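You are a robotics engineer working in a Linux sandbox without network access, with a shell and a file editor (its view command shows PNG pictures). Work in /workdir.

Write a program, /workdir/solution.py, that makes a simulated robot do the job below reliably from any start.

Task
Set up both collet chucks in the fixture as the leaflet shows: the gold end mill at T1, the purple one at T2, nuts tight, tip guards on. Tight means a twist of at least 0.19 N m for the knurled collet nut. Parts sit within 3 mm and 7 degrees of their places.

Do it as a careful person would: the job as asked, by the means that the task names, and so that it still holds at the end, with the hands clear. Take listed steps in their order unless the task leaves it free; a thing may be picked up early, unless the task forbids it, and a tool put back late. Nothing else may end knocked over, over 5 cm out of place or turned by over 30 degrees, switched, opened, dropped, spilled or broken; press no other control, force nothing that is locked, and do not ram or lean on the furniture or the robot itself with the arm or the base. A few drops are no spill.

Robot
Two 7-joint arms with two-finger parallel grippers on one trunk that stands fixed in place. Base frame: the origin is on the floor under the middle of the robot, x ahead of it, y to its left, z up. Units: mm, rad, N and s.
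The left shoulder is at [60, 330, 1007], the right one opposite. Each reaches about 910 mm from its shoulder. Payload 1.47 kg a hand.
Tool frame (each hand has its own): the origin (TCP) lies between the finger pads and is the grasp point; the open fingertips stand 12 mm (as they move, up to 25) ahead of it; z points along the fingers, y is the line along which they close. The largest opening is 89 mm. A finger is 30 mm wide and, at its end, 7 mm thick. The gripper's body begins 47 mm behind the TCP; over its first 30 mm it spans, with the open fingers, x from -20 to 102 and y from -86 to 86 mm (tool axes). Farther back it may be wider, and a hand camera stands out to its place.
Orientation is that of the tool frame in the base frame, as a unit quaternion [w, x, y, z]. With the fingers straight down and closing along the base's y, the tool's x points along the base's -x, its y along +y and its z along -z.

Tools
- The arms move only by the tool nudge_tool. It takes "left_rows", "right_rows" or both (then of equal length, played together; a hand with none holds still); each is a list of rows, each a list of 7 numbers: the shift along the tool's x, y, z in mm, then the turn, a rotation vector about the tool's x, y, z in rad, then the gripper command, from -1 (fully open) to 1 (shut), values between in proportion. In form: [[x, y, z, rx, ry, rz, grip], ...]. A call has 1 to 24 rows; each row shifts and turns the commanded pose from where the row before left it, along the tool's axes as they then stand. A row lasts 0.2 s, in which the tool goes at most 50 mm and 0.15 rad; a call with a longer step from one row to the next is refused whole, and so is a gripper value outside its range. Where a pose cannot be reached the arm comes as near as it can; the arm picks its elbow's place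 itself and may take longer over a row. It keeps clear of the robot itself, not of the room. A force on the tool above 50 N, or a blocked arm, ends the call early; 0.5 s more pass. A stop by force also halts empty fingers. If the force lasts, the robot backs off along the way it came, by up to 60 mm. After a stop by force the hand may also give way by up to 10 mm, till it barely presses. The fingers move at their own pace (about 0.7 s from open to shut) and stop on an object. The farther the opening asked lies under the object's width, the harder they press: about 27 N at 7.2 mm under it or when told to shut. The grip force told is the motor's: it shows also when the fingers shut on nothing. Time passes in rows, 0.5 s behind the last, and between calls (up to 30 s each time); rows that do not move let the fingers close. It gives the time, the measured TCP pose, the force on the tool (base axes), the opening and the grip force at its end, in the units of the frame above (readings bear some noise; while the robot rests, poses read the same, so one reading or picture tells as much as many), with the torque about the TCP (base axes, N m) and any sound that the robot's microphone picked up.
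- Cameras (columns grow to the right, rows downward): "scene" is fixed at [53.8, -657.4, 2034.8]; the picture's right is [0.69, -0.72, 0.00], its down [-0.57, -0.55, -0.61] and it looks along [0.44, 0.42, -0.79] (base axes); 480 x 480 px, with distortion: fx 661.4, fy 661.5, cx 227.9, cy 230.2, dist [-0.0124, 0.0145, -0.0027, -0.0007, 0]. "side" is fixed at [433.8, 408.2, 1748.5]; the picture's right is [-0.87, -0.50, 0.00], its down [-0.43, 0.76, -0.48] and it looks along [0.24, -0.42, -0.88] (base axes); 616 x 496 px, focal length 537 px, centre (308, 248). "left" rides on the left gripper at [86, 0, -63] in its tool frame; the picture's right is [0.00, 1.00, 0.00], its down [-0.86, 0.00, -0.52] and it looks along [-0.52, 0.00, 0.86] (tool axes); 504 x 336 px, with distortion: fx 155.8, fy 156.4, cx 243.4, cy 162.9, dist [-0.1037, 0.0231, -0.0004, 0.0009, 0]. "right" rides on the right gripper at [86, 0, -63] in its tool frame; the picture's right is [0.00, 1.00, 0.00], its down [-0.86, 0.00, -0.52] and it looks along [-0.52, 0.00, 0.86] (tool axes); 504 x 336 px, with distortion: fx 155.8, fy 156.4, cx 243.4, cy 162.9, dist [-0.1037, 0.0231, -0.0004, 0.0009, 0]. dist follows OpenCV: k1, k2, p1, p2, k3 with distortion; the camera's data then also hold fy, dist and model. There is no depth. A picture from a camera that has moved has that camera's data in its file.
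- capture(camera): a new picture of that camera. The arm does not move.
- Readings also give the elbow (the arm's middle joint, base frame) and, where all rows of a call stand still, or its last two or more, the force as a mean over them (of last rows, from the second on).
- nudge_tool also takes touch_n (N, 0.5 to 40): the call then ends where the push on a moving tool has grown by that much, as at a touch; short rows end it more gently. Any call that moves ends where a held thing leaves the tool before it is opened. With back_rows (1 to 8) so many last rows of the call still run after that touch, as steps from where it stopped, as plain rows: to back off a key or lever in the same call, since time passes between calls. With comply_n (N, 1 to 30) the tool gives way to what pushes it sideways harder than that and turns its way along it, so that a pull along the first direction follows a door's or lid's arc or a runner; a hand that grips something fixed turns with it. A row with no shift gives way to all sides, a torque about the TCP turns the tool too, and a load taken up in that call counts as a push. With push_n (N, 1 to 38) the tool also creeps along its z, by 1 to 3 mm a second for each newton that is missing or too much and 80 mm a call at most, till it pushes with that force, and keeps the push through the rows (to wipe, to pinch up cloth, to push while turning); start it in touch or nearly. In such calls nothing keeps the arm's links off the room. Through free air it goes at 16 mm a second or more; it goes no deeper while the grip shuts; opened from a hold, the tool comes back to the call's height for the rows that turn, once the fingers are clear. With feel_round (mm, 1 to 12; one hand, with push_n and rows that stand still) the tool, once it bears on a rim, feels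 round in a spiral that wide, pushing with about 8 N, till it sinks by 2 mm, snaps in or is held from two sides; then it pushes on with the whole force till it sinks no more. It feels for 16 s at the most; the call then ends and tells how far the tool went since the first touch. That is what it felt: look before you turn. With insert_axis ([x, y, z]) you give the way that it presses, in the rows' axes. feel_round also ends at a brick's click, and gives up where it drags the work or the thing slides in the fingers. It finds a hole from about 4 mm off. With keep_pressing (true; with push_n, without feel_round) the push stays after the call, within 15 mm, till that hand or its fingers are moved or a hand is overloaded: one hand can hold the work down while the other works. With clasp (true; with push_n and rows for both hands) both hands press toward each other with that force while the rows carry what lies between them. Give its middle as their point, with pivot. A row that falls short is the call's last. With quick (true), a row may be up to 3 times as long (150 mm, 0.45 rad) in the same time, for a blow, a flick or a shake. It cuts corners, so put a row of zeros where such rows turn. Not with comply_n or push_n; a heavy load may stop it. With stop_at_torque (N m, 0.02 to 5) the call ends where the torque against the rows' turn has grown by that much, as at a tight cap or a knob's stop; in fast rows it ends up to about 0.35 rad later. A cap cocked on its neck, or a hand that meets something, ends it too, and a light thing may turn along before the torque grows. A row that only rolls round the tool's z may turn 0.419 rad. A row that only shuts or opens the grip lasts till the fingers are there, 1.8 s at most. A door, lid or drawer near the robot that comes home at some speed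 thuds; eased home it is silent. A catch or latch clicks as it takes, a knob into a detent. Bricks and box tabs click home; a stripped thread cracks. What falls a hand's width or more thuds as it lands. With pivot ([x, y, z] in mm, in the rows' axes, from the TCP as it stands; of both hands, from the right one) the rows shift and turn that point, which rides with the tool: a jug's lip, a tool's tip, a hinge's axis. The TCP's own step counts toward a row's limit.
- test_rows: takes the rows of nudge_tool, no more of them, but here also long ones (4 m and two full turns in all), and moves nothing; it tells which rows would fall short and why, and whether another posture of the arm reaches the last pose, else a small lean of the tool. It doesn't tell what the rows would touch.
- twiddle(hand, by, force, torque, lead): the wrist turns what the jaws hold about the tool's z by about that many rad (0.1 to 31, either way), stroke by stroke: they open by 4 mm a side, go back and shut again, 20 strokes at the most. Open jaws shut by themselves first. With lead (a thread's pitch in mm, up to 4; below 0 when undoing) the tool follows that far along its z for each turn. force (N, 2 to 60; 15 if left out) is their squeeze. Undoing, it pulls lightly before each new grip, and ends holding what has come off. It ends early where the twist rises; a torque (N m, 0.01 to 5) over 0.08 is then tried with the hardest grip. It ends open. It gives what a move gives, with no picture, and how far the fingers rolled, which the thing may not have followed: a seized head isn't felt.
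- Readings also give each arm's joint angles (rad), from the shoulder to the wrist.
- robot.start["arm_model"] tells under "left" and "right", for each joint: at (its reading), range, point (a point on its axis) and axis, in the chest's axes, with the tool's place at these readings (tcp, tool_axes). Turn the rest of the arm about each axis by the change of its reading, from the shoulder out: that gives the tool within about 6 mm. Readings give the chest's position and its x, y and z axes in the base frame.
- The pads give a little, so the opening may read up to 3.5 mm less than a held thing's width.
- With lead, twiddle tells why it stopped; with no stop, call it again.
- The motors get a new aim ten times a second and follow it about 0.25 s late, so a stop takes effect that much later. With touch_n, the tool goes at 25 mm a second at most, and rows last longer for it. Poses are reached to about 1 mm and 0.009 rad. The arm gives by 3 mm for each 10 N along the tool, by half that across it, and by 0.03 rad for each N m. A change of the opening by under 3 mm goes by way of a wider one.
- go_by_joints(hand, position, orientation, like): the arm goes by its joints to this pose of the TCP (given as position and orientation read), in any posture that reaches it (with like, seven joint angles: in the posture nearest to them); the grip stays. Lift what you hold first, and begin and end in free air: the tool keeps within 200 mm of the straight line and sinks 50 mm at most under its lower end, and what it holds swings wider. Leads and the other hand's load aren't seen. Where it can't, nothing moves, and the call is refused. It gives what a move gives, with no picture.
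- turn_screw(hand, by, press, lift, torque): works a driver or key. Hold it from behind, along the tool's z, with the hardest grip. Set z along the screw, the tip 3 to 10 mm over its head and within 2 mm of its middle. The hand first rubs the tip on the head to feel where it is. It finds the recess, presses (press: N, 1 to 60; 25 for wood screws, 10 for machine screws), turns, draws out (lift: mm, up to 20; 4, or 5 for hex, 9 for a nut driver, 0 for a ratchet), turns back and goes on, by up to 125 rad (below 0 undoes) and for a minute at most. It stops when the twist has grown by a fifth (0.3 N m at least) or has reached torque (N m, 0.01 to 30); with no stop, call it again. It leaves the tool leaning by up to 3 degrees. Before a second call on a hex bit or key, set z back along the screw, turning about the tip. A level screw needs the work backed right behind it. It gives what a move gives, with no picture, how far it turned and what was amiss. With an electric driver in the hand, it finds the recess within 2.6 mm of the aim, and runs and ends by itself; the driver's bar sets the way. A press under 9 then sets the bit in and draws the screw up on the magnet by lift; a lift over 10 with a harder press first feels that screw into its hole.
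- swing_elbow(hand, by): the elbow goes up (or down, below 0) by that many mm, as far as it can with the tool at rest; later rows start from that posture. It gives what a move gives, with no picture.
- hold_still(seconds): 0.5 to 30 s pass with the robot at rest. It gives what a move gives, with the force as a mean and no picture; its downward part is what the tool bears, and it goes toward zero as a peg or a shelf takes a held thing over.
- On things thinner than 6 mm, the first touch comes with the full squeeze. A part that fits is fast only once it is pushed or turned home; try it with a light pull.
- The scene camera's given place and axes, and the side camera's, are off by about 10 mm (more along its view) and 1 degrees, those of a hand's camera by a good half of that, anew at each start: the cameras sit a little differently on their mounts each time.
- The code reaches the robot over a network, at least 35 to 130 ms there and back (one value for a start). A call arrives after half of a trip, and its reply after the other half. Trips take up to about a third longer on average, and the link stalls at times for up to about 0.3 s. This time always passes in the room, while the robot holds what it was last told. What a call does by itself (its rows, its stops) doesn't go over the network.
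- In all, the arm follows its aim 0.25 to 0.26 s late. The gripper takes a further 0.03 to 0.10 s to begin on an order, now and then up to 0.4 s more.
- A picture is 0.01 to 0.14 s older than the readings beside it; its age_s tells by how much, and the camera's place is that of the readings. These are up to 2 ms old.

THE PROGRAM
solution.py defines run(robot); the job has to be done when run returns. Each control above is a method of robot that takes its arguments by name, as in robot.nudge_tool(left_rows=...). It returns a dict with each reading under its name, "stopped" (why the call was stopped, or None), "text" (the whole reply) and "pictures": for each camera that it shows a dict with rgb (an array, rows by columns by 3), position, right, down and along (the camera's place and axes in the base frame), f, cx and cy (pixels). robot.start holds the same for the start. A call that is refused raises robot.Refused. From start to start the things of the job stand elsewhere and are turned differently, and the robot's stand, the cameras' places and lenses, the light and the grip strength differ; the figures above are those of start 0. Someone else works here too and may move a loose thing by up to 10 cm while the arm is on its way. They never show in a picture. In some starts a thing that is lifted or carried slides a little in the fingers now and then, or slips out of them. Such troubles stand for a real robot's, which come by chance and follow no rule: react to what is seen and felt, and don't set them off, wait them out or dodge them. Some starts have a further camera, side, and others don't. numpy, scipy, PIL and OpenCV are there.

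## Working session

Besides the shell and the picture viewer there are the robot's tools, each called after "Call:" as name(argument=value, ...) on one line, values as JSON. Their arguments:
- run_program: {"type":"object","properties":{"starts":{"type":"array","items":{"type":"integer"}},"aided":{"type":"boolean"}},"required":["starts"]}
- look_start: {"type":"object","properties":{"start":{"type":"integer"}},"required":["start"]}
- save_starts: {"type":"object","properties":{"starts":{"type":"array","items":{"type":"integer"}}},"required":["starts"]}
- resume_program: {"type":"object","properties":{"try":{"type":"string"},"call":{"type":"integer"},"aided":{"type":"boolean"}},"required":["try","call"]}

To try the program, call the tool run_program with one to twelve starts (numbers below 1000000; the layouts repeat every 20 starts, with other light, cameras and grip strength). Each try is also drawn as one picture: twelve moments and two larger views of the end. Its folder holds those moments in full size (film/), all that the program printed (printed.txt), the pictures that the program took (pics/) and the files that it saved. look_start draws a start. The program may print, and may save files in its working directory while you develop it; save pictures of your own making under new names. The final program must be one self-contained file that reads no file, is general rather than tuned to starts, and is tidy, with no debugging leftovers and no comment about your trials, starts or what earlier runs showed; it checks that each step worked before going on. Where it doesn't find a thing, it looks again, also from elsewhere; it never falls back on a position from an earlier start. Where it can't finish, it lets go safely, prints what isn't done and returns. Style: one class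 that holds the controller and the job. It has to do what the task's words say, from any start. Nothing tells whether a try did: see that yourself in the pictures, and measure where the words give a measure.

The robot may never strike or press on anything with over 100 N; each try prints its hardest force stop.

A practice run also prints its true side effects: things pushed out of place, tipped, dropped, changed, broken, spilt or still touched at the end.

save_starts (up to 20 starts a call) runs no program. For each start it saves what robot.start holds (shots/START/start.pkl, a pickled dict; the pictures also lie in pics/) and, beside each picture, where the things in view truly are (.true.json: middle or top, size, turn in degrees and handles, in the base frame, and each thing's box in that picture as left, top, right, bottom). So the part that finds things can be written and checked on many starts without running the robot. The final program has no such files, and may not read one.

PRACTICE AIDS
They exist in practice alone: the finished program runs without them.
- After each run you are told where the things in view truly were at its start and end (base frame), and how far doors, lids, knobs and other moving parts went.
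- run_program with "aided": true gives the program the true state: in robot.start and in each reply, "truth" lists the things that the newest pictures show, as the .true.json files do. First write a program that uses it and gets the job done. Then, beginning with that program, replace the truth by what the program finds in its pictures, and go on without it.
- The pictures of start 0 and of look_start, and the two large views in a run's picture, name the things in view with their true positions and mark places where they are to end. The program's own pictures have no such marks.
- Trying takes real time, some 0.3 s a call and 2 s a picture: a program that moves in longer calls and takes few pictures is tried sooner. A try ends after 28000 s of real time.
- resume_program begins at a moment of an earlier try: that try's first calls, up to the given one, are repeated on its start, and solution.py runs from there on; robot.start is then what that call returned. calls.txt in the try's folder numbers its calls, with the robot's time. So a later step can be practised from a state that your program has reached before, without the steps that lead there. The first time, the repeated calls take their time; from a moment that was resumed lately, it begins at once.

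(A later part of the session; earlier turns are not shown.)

```bash
cd /workdir; ls; wc -l *.py; cat core.py
```

```text
__pycache__
aid.py
core.py
dev.py
fitlib.py
geo.py
mont.py
off.py
pics
runs
sheet.py
shots
solution.py
start0
t1.py
t10.py
t11.py
t2.py
t3.py
t4.py
t5.py
t6.py
t7.py
t8.py
t9.py
v
vis.py
   96 aid.py
  402 core.py
  118 dev.py
   73 fitlib.py
   30 geo.py
   16 mont.py
   14 off.py
   14 sheet.py
   24 solution.py
   18 t1.py
   13 t10.py
   21 t11.py
    7 t2.py
   23 t3.py
   14 t4.py
   14 t5.py
    8 t6.py
   27 t7.py
   13 t8.py
   20 t9.py
  271 vis.py
 1236 total
"""Sets up the two collet chucks in their fixture, in the order of the leaflet."""
from types import SimpleNamespace

import cv2
import numpy as np
from scipy.spatial.transform import Rotation

SIDE = {'left': 1.0, 'right': -1.0}
UP = np.array([0.0, 0.0, 1.0])
PAD = 10.0
OPEN = 89.0
SOCKET_HEIGHT = 84.0


def frame(position=(0, 0, 0), rotation=np.eye(3)):
    pose = np.eye(4)
    pose[:3, :3], pose[:3, 3] = rotation, position
    return pose


def spin(degrees):
    return frame(rotation=Rotation.from_rotvec(np.radians(degrees) * UP).as_matrix())


def lift(height):
    return frame(height * UP)


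def apply(pose, points):
    return points @ pose[:3, :3].T + pose[:3, 3]


def wrap(degrees, period=360.0):
    return (degrees + period / 2) % period - period / 2


def heading(vector):
    return np.degrees(np.arctan2(vector[1], vector[0]))


def step_between(a, b):
    """Shift and rotation vector from pose a to pose b, in the axes of a."""
    step = np.linalg.inv(a) @ b
    return np.r_[step[:3, 3], Rotation.from_matrix(step[:3, :3]).as_rotvec()]


def stepped(pose, step):
    return pose @ frame(step[:3], Rotation.from_rotvec(step[3:6]).as_matrix())


def tool_at(point, azimuth, tilt):
    """Tool pose with the pads at a point; the fingers point down, tilted towards the azimuth."""
    rotation = Rotation.from_euler('ZY', [azimuth, -tilt], degrees=True).as_matrix() @ np.diag([1, -1, -1])
    return frame(np.asarray(point, float) - PAD * rotation[:, 2], rotation)


def kind(name, height, radius, width, grip, seat):
    return SimpleNamespace(name=name, height=height, radius=radius, width=width, grip=grip, seat=seat)


CHUCK = kind('chuck', 118, 25, 34, 108, -66)
NUT = kind('nut', 22, 22.5, 44, 21, 41)
COLLETS = (kind('yellow collet', 36, 13, 25.5, 36, 26), kind('blue collet', 36, 13, 25.5, 36, 26))
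MILLS = (kind('gold end mill', 66, 5, 10, 64, 26), kind('purple end mill', 73, 6, 12, 71, 26))
GUARDS = (kind('yellow guard', 25, 8.5, 17, 27, 70), kind('blue guard', 25, 9.5, 19, 27, 77))


class Setback(Exception):
    """A step did not work."""


class ChuckSetter:
    def __init__(self, robot):
        self.robot = robot
        self.state = robot.start
        self.aim = {hand: self.pose(hand) for hand in SIDE}
        self.opening = {hand: OPEN for hand in SIDE}
        self.held = {hand: None for hand in SIDE}
        self.parts = []
        self.stands = {}
        self.sockets = {}
        self.table = None

    # ------------------------------------------------------------------ motion

    def pose(self, hand):
        w, x, y, z = self.state[hand + '_orientation']
        return frame(self.state[hand + '_position'], Rotation.from_quat([x, y, z, w]).as_matrix())

    def gap(self, hand):
        return self.state[hand + '_finger_gap']

    def force(self, hand):
        return np.array(self.state.get(hand + '_mean force', self.state[hand + '_wrist_force']))

    def shoulder(self, hand):
        model = self.robot.start['arm_model'][hand]
        return np.array(self.robot.start['chest position']) + model['point'][0]

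    def rows(self, hand, start, poses):
        grip = float(np.clip(1 - 2 * self.opening[hand] / OPEN, -1, 1))
        return [[*map(float, step_between(a, b)), grip] for a, b in zip([start, *poses], poses)]

    def play(self, hand, poses, trust=0.4, **options):
        """Runs through the poses and keeps track of the commanded one. Returns why it stopped, if it did."""
        rows = self.rows(hand, self.aim[hand], poses)
        for first in range(0, len(rows), 24):
            self.state = self.robot.nudge_tool(**{hand + '_rows': rows[first:first + 24]}, **options)
            if self.state['stopped']:
                self.aim[hand] = self.pose(hand)
                return self.state['stopped']
        self.aim[hand] = stepped(poses[-1], trust * step_between(poses[-1], self.pose(hand)))
        return None

    @staticmethod
    def line(start, end, stride, turn=0.14):
        step = step_between(start, end)
        count = int(max(1, np.ceil(np.linalg.norm(step[:3]) / stride), np.ceil(np.linalg.norm(step[3:]) / turn)))
        return [stepped(start, step * (k + 1) / count) for k in range(count)]

    def move(self, hand, *waypoints, stride=40.0, rest=1, **options):
        poses = []
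        for start, end in zip([self.aim[hand], *waypoints], waypoints):
            poses += self.line(start, end, stride)
        return self.play(hand, poses + poses[-1:] * rest, **options)

    def go(self, hand, *waypoints, **options):
        """A move through free air, which nothing should stop."""
        stopped = self.move(hand, *waypoints, **options)
        if stopped:
            raise Setback(stopped)

    def set_opening(self, hand, opening):
        self.opening[hand] = min(opening, OPEN)
        self.play(hand, [self.aim[hand]], trust=0)

    def home_pose(self, hand):
        return tool_at(self.shoulder(hand) + [400, 0, -10], 0, 20)

    def go_home(self, hand):
        """Brings the arm into its plain posture: elbow up, camera on the far side of the hand."""
        pose = self.home_pose(hand)
        x, y, z, w = map(float, Rotation.from_matrix(pose[:3, :3]).as_quat())
        self.state = self.robot.go_by_joints(hand=hand, position=pose[:3, 3].tolist(), orientation=[w, x, y, z],
                                             like=[0, -0.6, 0, 2.3, 0, 0.9, 0])
        self.aim[hand] = self.pose(hand)

    def stretch(self, hand, pose):
        """Distance from the shoulder to the wrist's centre at a tool pose."""
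        axis = pose[:3, 2]
        reach = pose[:3, 3] - 247 * axis - self.shoulder(hand)
        across = reach - (reach @ axis) * axis
        return np.linalg.norm(reach - 76 * across / np.linalg.norm(across))

    def in_reach(self, hand, waypoints):
        reply = self.robot.test_rows(**{hand + '_rows': self.rows(hand, self.aim[hand], waypoints)})
        return 'fall short' not in reply['text']

    # --------------------------------------------------------------- clearance

    @staticmethod
    def hand_points(gap):
        """Points on the outline of the gripper, its camera and the wrist, in the tool frame."""
        tip = np.interp(gap, [0, 45, 70, OPEN], [25, 23, 18, 12])
        knuckle = np.interp(gap, [0, 50, OPEN], [55, 75, 86]), np.interp(gap, [0, 50, OPEN], [-43, -55, -73])
        fingers = [(x, side * (gap / 2 + y), tip - back) for side in (-1, 1) for x in (-15, -7.5, 0, 7.5, 15)
                   for y, back in ((0, 0), (7, 0), (7, 8), (13, 15), (13, 28), (14, 42), (22, 55))]
        links = [(x, side * (knuckle[0] - inward), knuckle[1] + z) for side in (-1, 1) for x in (-10, 10)
                 for inward, z in ((0, 0), (12, 12), (15, -15))]
        body = [(x * half, y, z) for z, half in ((-47, 22), (-70, 28), (-100, 33), (-145, 38))
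                for x in (-1, 0, 1) for y in (-52, -26, 0, 26, 52)]
        box = [(-56, y, z) for y in (-18, 0, 18) for z in (-70, -95, -120)]
        camera = [(x, y, z) for y in (-14, 0, 14)
                  for x, z in ((95, -57), (108, -76), (73, -72), (84, -64), (88, -95), (55, -100))]
        wrist = [(48 * np.cos(a), 48 * np.sin(a), z) for z in (-165, -200, -240, -280) for a in np.arange(12) * np.pi / 6]
        return np.array(fingers + links + body + box + camera + wrist)

    @staticmethod
    def part_points(kind):
        angles = np.arange(8) * np.pi / 4
        return np.array([(kind.radius * np.cos(a), kind.radius * np.sin(a), z)
                         for z in np.linspace(0, kind.height, 4) for a in angles])

    def obstacles(self, without=None):
        """All that stands on the table, as columns: x, y, heading, half length, half width, rounding, top."""
        sockets = self.sockets['left']
        middle = (sockets[0][:2, 3] + sockets[1][:2, 3]) / 2
        columns = [(*middle, heading(sockets[0][:3, 0]), 110, 45, 0, self.table + 15)]
        columns += [(*socket[:2, 3], 0, 0, 0, 33, socket[2, 3]) for socket in sockets]
        columns += self.stands.values()
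        for part in self.parts:
            if part is not without and part not in self.held.values():
                foot, axis, kind = part.pose[:3, 3], part.pose[:3, 2], part.kind
                centre, level = foot + axis * kind.height / 2, np.hypot(*axis[:2])
                top = centre[2] + abs(axis[2]) * kind.height / 2 + level * kind.radius
                columns.append((*centre[:2], heading(axis), level * kind.height / 2, 0, kind.radius, top))
        return np.array(columns)

    @staticmethod
    def clearance(points, columns):
        x, y, angle, length, width, rounding, top = columns.T[:, :, None]
        cos, sin = np.cos(np.radians(angle)), np.sin(np.radians(angle))
        dx, dy = points[:, 0] - x, points[:, 1] - y
        along, across = np.abs(dx * cos + dy * sin) - length, np.abs(dy * cos - dx * sin) - width
        beside = np.hypot(np.maximum(along, 0), np.maximum(across, 0)) + np.minimum(np.maximum(along, across), 0) - rounding
        above = points[:, 2] - top
        return np.where((beside > 0) & (above > 0), np.hypot(beside, above), np.maximum(beside, above)).min()

    def route(self, start, end, points, margin=18.0):
        """Waypoints from start to end: up, across at the lowest height that clears everything, and down."""
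        columns = self.obstacles()
        level = max(start[2, 3], end[2, 3])
        while True:
            corners = [lift(level - pose[2, 3]) @ pose for pose in (start, end)]
            swept = np.vstack([apply(pose, points) for pose in [corners[0], *self.line(*corners, 12.0, 0.1)]])
            if swept[:, 2].min() > self.table + margin and self.clearance(swept, columns) > margin:
                return [pose for pose, base in zip(corners, (start, end)) if level > base[2, 3] + 0.5] + [end]
            level += 8

    def outline(self, hand):
        points = self.hand_points(self.gap(hand))
        part = self.held[hand]
        return points if part is None else np.vstack([points, apply(part.hold, self.part_points(part.kind))])

    def travel(self, hand, end):
        self.make_way(hand)
        self.go(hand, *self.route(self.aim[hand], end, self.outline(hand)), stride=30 if self.held[hand] else 45, trust=0.7)

    def make_way(self, hand):
        for other in SIDE:
            if other != hand and np.linalg.norm(step_between(self.aim[other], self.home_pose(other))[:3]) > 20:
                self.park(other)

    def park(self, hand):
        self.go(hand, *self.route(self.aim[hand], self.home_pose(hand), self.outline(hand)), stride=45)
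        self.go_home(hand)

    # ---------------------------------------------------------------- planning

    def bearing(self, hand, point):
        return heading(point - self.shoulder(hand))

    def seat(self, hand, kind, station):
        return self.sockets[hand][station] @ lift(kind.seat)

    def strain(self, hand, pose):
        """How awkward a tool pose is for the arm; infinite where it is out of reach."""
        stretch = max(self.stretch(hand, pose), self.stretch(hand, lift(100) @ pose))
        twist = abs(wrap(heading(pose[:3, 1]) + 90 - self.bearing(hand, pose[:3, 3])))
        return np.inf if stretch > 638 else (max(stretch - 600, 0) / 20) ** 2 + (twist / 50) ** 2 + max(-SIDE[hand] * pose[1, 3], 0) / 40

    def plan_fit(self, part, station):
        """The best hand, grasp and final tool pose for bringing an upright part to its seat."""
        kind, columns, plans = part.kind, self.obstacles(without=part), []
        points = self.hand_points(kind.width + 20)
        for hand in SIDE:
            seat = self.seat(hand, kind, station)
            for tilt in (24, 28, 32, 36, 42):
                for turn in range(-90, 91, 10):
                    azimuth = self.bearing(hand, part.pose[:3, 3]) + turn
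                    grasp = tool_at(part.pose[:3, 3] + kind.grip * UP, azimuth, tilt)
                    if kind is CHUCK:
                        hold = np.linalg.inv(grasp) @ part.pose
                        places = [seat @ spin(a) @ np.linalg.inv(hold) for a in (0, 180)]
                    else:
                        places = [tool_at(seat[:3, 3] + kind.grip * UP, self.bearing(hand, seat[:3, 3]), tilt)]
                    for place in places:
                        cost = self.strain(hand, grasp) + self.strain(hand, place) + (tilt - 24) / 8
                        if np.isfinite(cost):
                            room = self.clearance(apply(grasp, points), columns)
                            cost += (max(22 - room, 0) / 6) ** 2
                            plans.append(SimpleNamespace(cost=cost, room=room, hand=hand, grasp=grasp, place=place))
        for plan in sorted((p for p in plans if p.room > 2), key=lambda p: p.cost)[:25]:
            self.make_way(plan.hand)
            if self.in_reach(plan.hand, [lift(80) @ plan.grasp, plan.grasp, lift(130) @ plan.grasp,
                                         lift(125) @ plan.place, plan.place]):
                return plan
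        raise Setback('no way to grasp the ' + kind.name)

    # ------------------------------------------------------------------- steps

    def pick(self, hand, part, grasp):
        kind = part.kind
        hold = np.linalg.inv(grasp) @ part.pose
        if self.opening[hand] < OPEN:
            self.set_opening(hand, OPEN)
        self.travel(hand, self.hover(grasp, OPEN))
        for height in (25, 0):
            before = part.pose.copy()
            self.refine(hand, part)
            if np.abs(part.pose - before).max() > 8:
                raise Setback('the %s was moved' % kind.name)
            grasp = frame(part.pose[:3, 3] - before[:3, 3]) @ grasp
            self.opening[hand] = kind.width + 20
            self.go(hand, self.aim[hand], rest=2)
            self.go(hand, lift(height) @ grasp, stride=15)
        self.refine(hand, part)
        self.set_opening(hand, 0)
        if abs(self.gap(hand) - kind.width) > 3:
            self.set_opening(hand, kind.width + 20)
            raise Setback('missed the ' + kind.name)
        part.hold = np.linalg.inv(self.pose(hand)) @ part.pose
        part.hold[1, 3] = 0
        self.held[hand] = part
        self.check_hold(hand, 'closed')

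    def hover(self, grasp, gap):
        points, columns = self.hand_points(gap), self.obstacles()
        pose = lift(55) @ grasp
        while self.clearance(apply(pose, points), columns) < 18:
            pose = lift(5) @ pose
        return pose

    def tool_for(self, hand, target):
        """The tool pose that puts the held part at a target, turned about its axis as near as now."""
        part = self.held[hand]
        return target @ np.linalg.inv(part.hold)

    def insert(self, hand, target, entry, force):
        """Lowers the held part towards its target until it touches. Returns how far above the target it ended."""
        part = self.held[hand]
        self.go(hand, lift(entry + 7) @ self.tool_for(hand, target), stride=10, trust=0.6)
        self.go(hand, lift(entry + 3) @ self.tool_for(hand, target), stride=4, trust=0.6)
        self.note(hand, 'entry', target)
        stopped = self.move(hand, lift(-8) @ self.tool_for(hand, target), stride=2.5, rest=0, trust=0, touch_n=force)
        self.note(hand, 'inserted %s' % stopped, target)
        return (self.pose(hand) @ part.hold)[2, 3] - target[2, 3]

    def release(self, hand):
        part = self.held[hand]
        part.pose = self.pose(hand) @ part.hold
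        self.set_opening(hand, part.kind.width + 16)
        self.held[hand] = None

    def fit(self, kind, station):
        part = self.choose(kind)
        plan = self.plan_fit(part, station)
        hand = plan.hand
        self.pick(hand, part, plan.grasp)
        seat = self.seat(hand, kind, station)
        target = frame(seat[:3, 3], (plan.place @ part.hold)[:3, :3])
        rest = 5 if kind is NUT else 10 if kind in COLLETS else 0
        entry = {'chuck': 74, 'nut': 53, 'collet': 26, 'mill': 36, 'guard': 22}[kind.name.split()[-1]]
        first = self.route(self.aim[hand], lift(entry + 20) @ self.tool_for(hand, target), self.outline(hand))
        self.go(hand, lift(max(first[0][2, 3] - self.aim[hand][2, 3], 0)) @ self.aim[hand], stride=25)
        self.check_hold(hand, 'lifted')
        self.travel(hand, lift(entry + 20) @ self.tool_for(hand, target))
        self.check_hold(hand, 'over')
        height = self.insert(hand, target, entry, 10 if kind is CHUCK else 4)
        if abs(height - rest) > (8 if kind is CHUCK else 4):
            raise Setback('the %s stopped %.1f mm high' % (kind.name, height))
        self.check_hold(hand, 'in')
        self.release(hand)
        part.pose, part.station = seat, station
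        self.go(hand, lift(45) @ self.aim[hand], stride=15)
        self.inspect(hand, part)

    def swing(self, start, centre, degrees, sink, stride):
        count = int(np.ceil(abs(degrees) / stride))
        return [frame(centre - UP * sink * k / count) @ spin(degrees * k / count) @ frame(-centre) @ start
                for k in range(1, count + 1)]

    def twist(self, hand, centre):
        arm = (self.pose(hand)[:3, 3] - centre) / 1000
        return self.state[hand + '_moment'][2] + np.cross(arm, self.force(hand))[2]

    def tighten(self, hand, nut, station):
        centre = self.sockets[hand][station][:3, 3]
        middle = self.bearing(hand, centre)
        tilt = np.degrees(np.arccos(-self.aim[hand][2, 2]))
        turned = 0.0
        while turned < 1500:
            azimuth = heading(self.pose(hand)[:3, 0])
            sweep = wrap(azimuth - middle) + 45
            stopped = self.play(hand, self.swing(self.aim[hand], centre, -sweep, 1.5 * sweep / 360, 7.5), trust=0,
                                stop_at_torque=0.25)
            turned += wrap(azimuth - heading(self.pose(hand)[:3, 0]))
            self.note(hand, 'turned %.0f %s twist %.2f' % (turned, stopped, self.twist(hand, centre)), None)
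            if stopped:
                break
            self.set_opening(hand, 56)
            top = centre + UP * (NUT.seat + NUT.grip + max(1080 - turned, 0) / 240)
            start = tool_at(top, middle + 45, tilt)
            self.play(hand, self.swing(self.aim[hand], centre, 90, 0, 7.5)[:-1] + [start, start])
            self.set_opening(hand, 0)
        for _ in range(20):
            self.play(hand, self.swing(self.aim[hand], centre, -0.7, 0, 1) * 4, trust=0)
            self.note(hand, 'twist %.2f' % self.twist(hand, centre), None)
            if self.twist(hand, centre) > 0.3:
                return
        raise Setback('the nut did not get tight')

    def run(self):
        for hand in SIDE:
            self.go_home(hand)
        self.survey()
        steps = [(CHUCK, 1), (CHUCK, 0), (COLLETS[0], 0), (COLLETS[1], 1), (MILLS[0], 0), (MILLS[1], 1),
                 (NUT, 1), (NUT, 0), (GUARDS[0], 0), (GUARDS[1], 1)]
        for kind, station in steps:
            self.do(kind, station)
        for hand in SIDE:
            self.park(hand)
```

```bash
cd /workdir; cat vis.py
```

```text
from core import *
import itertools
from scipy.ndimage import map_coordinates
from scipy.optimize import least_squares
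TABLE_GREEN = np.array([100.0, 135.0, 115.0])
SOCKET_SPACING = 120.0
SG = -1


def soft(value, edge, width):
    return np.clip((value - edge) / width + 0.5, 0, 1)


def ring(radius, height, angles=np.arange(20) * np.pi / 10):
    return np.c_[radius * np.cos(angles), radius * np.sin(angles), np.full(len(angles), height, float)]


def box(x, y, z):
    return np.array([(a, b, c) for a in x for b in y for c in z], float)


COLOURS = ('yellow', 'blue', 'purple', 'yellow ring', 'blue ring', 'steel', 'hole', 'dark', 'white', 'bright', 'paper', 'open')


def solid(*pieces):
    """A shape from convex pieces: points, colour, and for a hole the way it faces along z."""
    ends = np.cumsum([0] + [len(piece[0]) for piece in pieces])
    return SimpleNamespace(
        points=np.vstack([piece[0] for piece in pieces]), levels=np.array([piece[0][:, 2].mean() for piece in pieces]),
        pieces=[(slice(a, b), COLOURS.index(piece[1]) + 1, sum(piece[2:])) for a, b, piece in zip(ends, ends[1:], pieces)])


def cone(low, high, low_radius, high_radius, colour, x=0.0):
    return np.vstack([ring(low_radius, low), ring(high_radius, high)]) + (x, 0, 0), colour


def hole(height, radius, facing, x=0.0):
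    return ring(radius, height) + (x, 0, 0), 'hole', facing


CHUCK.shape = solid(cone(0, 15, 5.5, 4, 'dark'), cone(15, 66, 9, 16, 'steel'), cone(66, 84, 25, 25, 'dark'),
                    cone(84, 104, 17.5, 17.5, 'steel'), cone(104, 118, 17, 17, 'bright'), (ring(13, 118), 'steel', 1))
NUT.shape = solid(cone(0, 16, 22.5, 22.5, 'dark'), cone(16, 22, 22.5, 17.5, 'dark'), hole(0, 17, -1), hole(22, 11, 1))
for k, c, r in zip(COLLETS, ('yellow ring', 'blue ring'), (5.3, 6.3)):
    k.shape = solid(cone(0, 14, 11.7, 12.3, 'steel'), cone(14, 18, 12.4, 12.4, c), cone(18, 33, 12.4, 12.9, 'steel'),
                    cone(33, 36, 10, 9, c), hole(0, r, -1), hole(36, r, 1))
for k, c in zip(MILLS, ('yellow', 'purple')):
    r = k.radius
    k.shape = solid(cone(0, k.height - 24.5, r, r, 'steel'), cone(k.height - 24.5, k.height, r - 0.4, r - 0.4, c))
for k, c in zip(GUARDS, ('yellow', 'blue')):
    r = k.radius
    k.shape = solid(cone(0, 25, r, r, c), hole(0, r - 3, -1))

FIXTURE = SimpleNamespace(name='fixture', height=84, shape=solid(
    (box((-110, 110), (-45, 45), (0, 14)), 'blue ring'),
    *[piece for x in (-60, 60) for piece in (cone(14, 83, 32, 32, 'blue ring', x), cone(83, 84, 32, 32, 'white', x),
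                                            (ring(17.6, 84) + (x, 0, 0), 'steel', 1))]))
CHUCK_STAND = SimpleNamespace(name='chuck stand', height=74, shape=solid((box((-85, 85), (-38, 38), (0, 74)), 'dark')))
MILL_STAND = SimpleNamespace(name='end mill stand', height=30, shape=solid((box((-55, 55), (-25, 25), (0, 30)), 'white')))
LEAFLET = SimpleNamespace(name='leaflet', height=0, shape=solid(
    (np.array([(x, y, z) for x in (-210, 210) for y, z in ((0, 0), (134, 265), (190, 0))], float), 'paper')))


class Vis(ChuckSetter):
    def make_view(self, hand, picture):
        u, _, vt = np.linalg.svd(np.array([picture['right'], picture['down'], picture['along']], float).T)
        rgb = picture['rgb'].astype(np.float32)
        green = (rgb[..., 1] > 1.12 * rgb[..., 0]) & (rgb[..., 1] > 1.02 * rgb[..., 2]) & (rgb[..., 1] > 40)
        if green.sum() > 3000:
            self.balance[hand] = (TABLE_GREEN / np.median(rgb[green], axis=0)).astype(np.float32)
        view = SimpleNamespace(
            hand=hand, tool=self.pose(hand), gap=self.gap(hand), camera=frame(picture['position'], u @ vt),
            matrix=np.array([[picture['f'], 0, picture['cx']], [0, picture.get('fy', picture['f']), picture['cy']], [0, 0, 1]]),
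            dist=np.array(picture.get('dist', np.zeros(5)), float),
            rgb=cv2.GaussianBlur(rgb * self.balance[hand], (0, 0), 0.5))
        self.read(view)
        return view

    def project(self, view, points, mount=None):
        camera = stepped(view.camera, self.mount[view.hand] if mount is None else mount)
        local = (points - camera[:3, 3]) @ camera[:3, :3]
        x, y = local[:, :2].T / np.maximum(local[:, 2], 1.0)
        k1, k2, p1, p2, k3 = view.dist
        r2 = np.minimum(x * x + y * y, 4.0)
        radial = 1 + r2 * (k1 + r2 * (k2 + r2 * k3))
        bent = np.c_[x * radial + 2 * p1 * x * y + p2 * (r2 + 2 * x * x), y * radial + p1 * (r2 + 2 * y * y) + 2 * p2 * x * y]
        return np.clip(bent * view.matrix.diagonal()[:2] + view.matrix[:2, 2], -2000, 2000)

    def rays(self, view, pixels):
        camera = stepped(view.camera, self.mount[view.hand])
        flat = cv2.undistortPointsIter(np.array(pixels, float).reshape(-1, 1, 2), view.matrix, view.dist, None, None,
                                       (cv2.TERM_CRITERIA_COUNT, 30, 0)).reshape(-1, 2)
        return camera[:3, 3], np.c_[flat, np.ones(len(flat))] @ camera[:3, :3].T

    def on_level(self, view, pixels, height):
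        origin, directions = self.rays(view, pixels)
        return origin + directions * ((height - origin[2]) / np.minimum(directions[:, 2:], -1e-3))

    def read(self, view):
        """Marks where the hand hides the picture, and how much each pixel looks like each colour."""
        hidden = np.zeros(view.rgb.shape[:2], np.uint8)
        tip, inner = np.interp(view.gap, [0, 45, 70, OPEN], [25, 23, 18, 12]), view.gap / 2
        knuckle = np.interp(view.gap, [0, 50, OPEN], [55, 75, 86]), np.interp(view.gap, [0, 50, OPEN], [-43, -55, -73])
        solids = [box((-22, 24), (-54, 54), (-46, -52))]
        for side in (-1, 1):
            solids += [points * (1, side, 1) for points in (
                box((-15, 15), (inner, inner + 7), (tip, tip - 16)),
                box((-15, 15), (inner, inner + 13), (tip - 15, tip - 45)),
                np.vstack([box((-14, 14), (inner, inner + 20), (tip - 42, tip - 65)),
                           box((-12, 12), (knuckle[0], inner), (knuckle[1], -75))]))]
        for points in solids:
            hull = cv2.convexHull(self.project(view, apply(view.tool, points)).round().astype(np.int32))
            cv2.fillConvexPoly(hidden, hull, 1)
        view.open = 1.0 - cv2.dilate(hidden, np.ones((3, 3), np.uint8)).astype(np.float32)
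        r, g, b = cv2.split(view.rgb)
        total = r + g + b + 30
        green, warm, light = (2 * g - r - b) / total, (r - b) / total, (r + g + b) / 350
        thing = 1 - soft(green, 0.085, 0.07) * soft(-warm, -0.04, 0.08) * soft(warm, -0.12, 0.06) * soft(light, 0.4, 0.2)
        purple = soft(0.5 * warm - green, 0.03, 0.08)
        yellow, blue = soft(warm, 0.11, 0.16), soft(-warm - 0.5 * green, 0.12, 0.16) * (1 - purple)
        plain = thing * (1 - yellow) * (1 - blue) * (1 - purple)
        likeness = {
            'yellow': 2 * yellow - 1, 'blue': 2 * blue - 1, 'purple': 2 * purple - 1,
            'yellow ring': 0.6 * thing + 1.2 * soft(warm, 0.1, 0.18) - 0.8,
            'blue ring': 0.6 * thing + 1.2 * soft(-warm - 0.5 * green, 0.06, 0.14) * (1 - purple) - 0.8,
            'steel': 0.3 * thing + 0.6 * plain - 0.3, 'hole': 1.2 * soft(-light, -0.75, 0.5) - 0.6,
            'dark': 2 * plain * soft(-light, -1.05, 0.5) - 1, 'white': 2 * plain * soft(light, 0.8, 0.5) - 1,
            'bright': plain * (0.3 + 1.4 * soft(light, 0.75, 0.4)) - 0.7,
            'paper': thing * (1 + soft(light, 0.8, 0.5)) - 1, 'open': np.ones_like(thing)}
        bench = np.zeros_like(hidden)
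        bare = cv2.findNonZero(cv2.erode((thing < 0.3).astype(np.uint8), np.ones((5, 5), np.uint8)))
        if bare is not None:
            cv2.fillConvexPoly(bench, cv2.convexHull(bare), 1)
        view.bench = bench * view.open
        view.thing, view.likeness = thing, np.dstack([likeness[colour] for colour in COLOURS])

    def paint(self, view, shape, pose, canvas, corner=(0, 0), zoom=1.0):
        """Draws a shape at a pose, each face with the number of its colour, far pieces first."""
        eye = (view.camera[:3, 3] - pose[:3, 3]) @ pose[:3, 2]
        pixels = ((self.project(view, apply(pose, shape.points)) - corner + 0.5) * zoom * 16 - 8).astype(np.int32)
        for k in np.argsort(-np.abs(shape.levels - eye)):
            rows, colour, facing = shape.pieces[k]
            if facing * (eye - shape.levels[k]) >= 0:
                cv2.fillConvexPoly(canvas, cv2.convexHull(pixels[rows]), colour, cv2.LINE_8, 4)
        return canvas

    def matcher(self, views, shape, pose, slack, known=()):
        """A function that tells how well the shape fits the pictures near a pose: its score and the area seen."""
        windows = []
        for view in views:
            size = np.array(view.open.shape[::-1])
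            pixels = self.project(view, (apply(pose, shape.points[::3])[:, None] + box(*[(-slack, slack)] * 3)).reshape(-1, 3))
            low, high = np.clip([pixels.min(0) - 2, pixels.max(0) + 3], 0, size).astype(int)
            if min(high - low) > 4:
                zoom = max(1, min(4, int(150 / max(high - low))))
                covered = np.zeros((high - low)[::-1], np.uint8)
                for other in known:
                    self.paint(view, other.kind.shape, other.pose, covered, low)
                crop = np.s_[low[1]:high[1], low[0]:high[0]]
                maps = view.likeness[crop] * (view.bench[crop] * (covered == 0))[..., None] / zoom ** 2
                maps = [cv2.resize(plane, None, fx=zoom, fy=zoom) for plane in np.moveaxis(maps, 2, 0)]
                windows.append((view, low, zoom, np.array([0 * maps[0], *maps])))

        def match(pose):
            score = area = 0.0
            for view, corner, zoom, maps in windows:
                colours = self.paint(view, shape, pose, np.zeros(maps.shape[1:], np.uint8), corner, zoom).ravel()
                inside = np.flatnonzero(colours)
                flat = maps.reshape(len(maps), -1)
                score += flat[colours[inside], inside].sum()
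                area += flat[-1, inside].sum()
            return score, area
        return match

    def fit_shape(self, views, shape, pose, free, first=4.0, last=0.2, known=(), slack=None):
        """Climbs to the best fit along the free ones of x, y, z and the turns about them. Returns a sighting."""
        match = self.matcher(views, shape, pose, slack or 3 * first, known)
        middle = shape.points.mean(0)
        lever = np.linalg.norm(shape.points - middle, axis=1).max()
        best, stride = match(pose), first
        while stride >= last:
            improved = False
            for axis in free:
                for sign in (1, -1):
                    step = np.eye(6)[axis] * sign * stride
                    centre = apply(pose, middle)
                    trial = frame(centre + step[:3], Rotation.from_rotvec(step[3:] / lever).as_matrix()) @ frame(-centre) @ pose
                    result = match(trial)
                    if result[0] > best[0]:
                        pose, best, improved = trial, result, True
                        break
            stride /= 1 if improved else 2
        return SimpleNamespace(pose=pose, score=best[0], area=best[1], quality=best[0] / (best[1] + 5))

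    def edges(self, view, points, tangents, window):
        """The strongest edge across each model point: its pixel, the normal there, and whether it is usable."""
        pixels = self.project(view, points)
        along = self.project(view, points + 0.1 * tangents) - pixels
        normals = np.c_[along[:, 1], -along[:, 0]] / (np.linalg.norm(along, axis=1)[:, None] + 1e-9)
        offsets = np.arange(-window - 0.5, window + 0.51, 0.25)
        samples = (pixels[:, None] + normals[:, None] * offsets[:, None]).astype(np.float32)
        profile = cv2.remap(view.rgb, samples, None, cv2.INTER_CUBIC)
        change, offsets = profile[:, 4:] - profile[:, :-4], offsets[2:-2]
        contrast = np.linalg.norm(change, axis=2) * (change[..., 0] < 0)
        best = np.argmax(contrast * np.exp(-(offsets / window) ** 2 / 3), axis=1)
        near = np.abs(offsets - offsets[best][:, None]) < 0.8
        weights = near * np.maximum(contrast - 0.7 * contrast[np.arange(len(best)), best][:, None], 0) + 1e-9
        found = pixels + normals * ((weights @ offsets) / weights.sum(1))[:, None]
        usable = cv2.remap(view.open, pixels[None].astype(np.float32), None, cv2.INTER_LINEAR)[0] > 0.9
        return found, normals, usable & (contrast.max(1) > 8)

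    @staticmethod
    def rims(fixture):
        """Points on the inner and outer rims of both sockets, clear of the keys, with their tangents."""
        angles = np.radians(np.r_[np.arange(32, 149, 4), np.arange(212, 329, 4)])
        pose = frame(fixture[:3]) @ spin(fixture[3])
        points = [ring(radius, 0, angles) + (side * SOCKET_SPACING / 2, 0, 0) for side in (1, -1) for radius in (32.2, 17.6)]
        return apply(pose, np.vstack(points)), np.vstack([ring(way, 0, angles + np.pi / 2) for way in (SG, -SG) * 2]) @ pose[:3, :3].T

    def calibrate(self, hand, views, fixture):
        """Fits the fixture's place and the camera's true seat on the hand to the socket rims in several views."""
        for window in (9, 7, 5, 4, 3, 2, 2, 1.5, 1.5):
            found = [self.edges(view, *self.rims(fixture), window) for view in views]

            def misses(values):
                points = self.rims(values[:4])[0]
                pixels = np.concatenate([((self.project(view, points[ok], values[4:]) - edge[ok]) * normals[ok]).sum(1)
                                         for view, (edge, normals, ok) in zip(views, found)])
                scale = max(0.3, window / 5)
                damped = np.sign(pixels) * np.sqrt(np.log1p((pixels / scale) ** 2))
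                return np.r_[damped, values[4:7] / 1.5, values[7:] / 0.003]

            result = least_squares(misses, np.r_[fixture, self.mount[hand]], x_scale='jac', max_nfev=12)
            fixture, self.mount[hand] = result.x[:4], result.x[4:]
        return fixture, np.mean(np.abs(result.fun) < 1)

    def spots(self, view, mask, height, known, least):
        """Where the patches of a mask lie that no known thing explains, taken at a height; the largest first."""
        covered = np.zeros(mask.shape, np.uint8)
        for other in known:
            self.paint(view, other.kind.shape, other.pose, covered)
        mask = mask & (view.bench > 0) & (cv2.dilate(covered, np.ones((3, 3), np.uint8)) == 0)
        _, _, stats, centres = cv2.connectedComponentsWithStats(mask.astype(np.uint8), connectivity=4)
        order = [k for k in 1 + np.argsort(-stats[1:, cv2.CC_STAT_AREA]) if stats[k, cv2.CC_STAT_AREA] >= least]
        return self.on_level(view, centres[order], height) if order else np.zeros((0, 3))

    def coloured(self, view, colour):
        return view.likeness[..., COLOURS.index(colour)] > 0

    def find_fixture(self, views):
        """The fixture's foot, from its blue plate as two cameras see it."""
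        best = None
        lines = [[(view.camera[:3, 3], point) for point in self.spots(view, self.coloured(view, 'blue'), 0, (), 60)[:3]]
                 for view in views]
        for (eye_a, a), (eye_b, b) in itertools.product(*lines):
            (s, t), *_ = np.linalg.lstsq(np.c_[a - eye_a, eye_b - b], eye_b - eye_a, rcond=None)
            point = eye_a + s * (a - eye_a)
            if np.linalg.norm(point - eye_b - t * (b - eye_b)) < 40 and s > 0.1:
                for angle in (0, 45, 90, 135):
                    found = self.fit_shape(views, FIXTURE.shape, frame(point - 20 * UP) @ spin(angle), (0, 1, 2, 5), 16, 0.5)
                    if best is None or found.score > best.score:
                        best = found
        return best

    def find_furnishing(self, kind, views, colour, known):
        starts = [frame(point - UP * kind.height / 2) @ spin(angle) for view in views[:2]
                  for point in self.spots(view, self.coloured(view, colour), self.table + kind.height / 2, known, 150)[:3]
                  for angle in (0, 45, 90, 135)]
        found = [self.fit_shape(views[:2], kind.shape, pose, (0, 1, 5), 16, 2, known) for pose in starts]
        best = max(found, key=lambda sighting: sighting.score, default=None)
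        return best and self.fit_shape(views, kind.shape, best.pose, (0, 1, 5), 2, 0.25, known)
```

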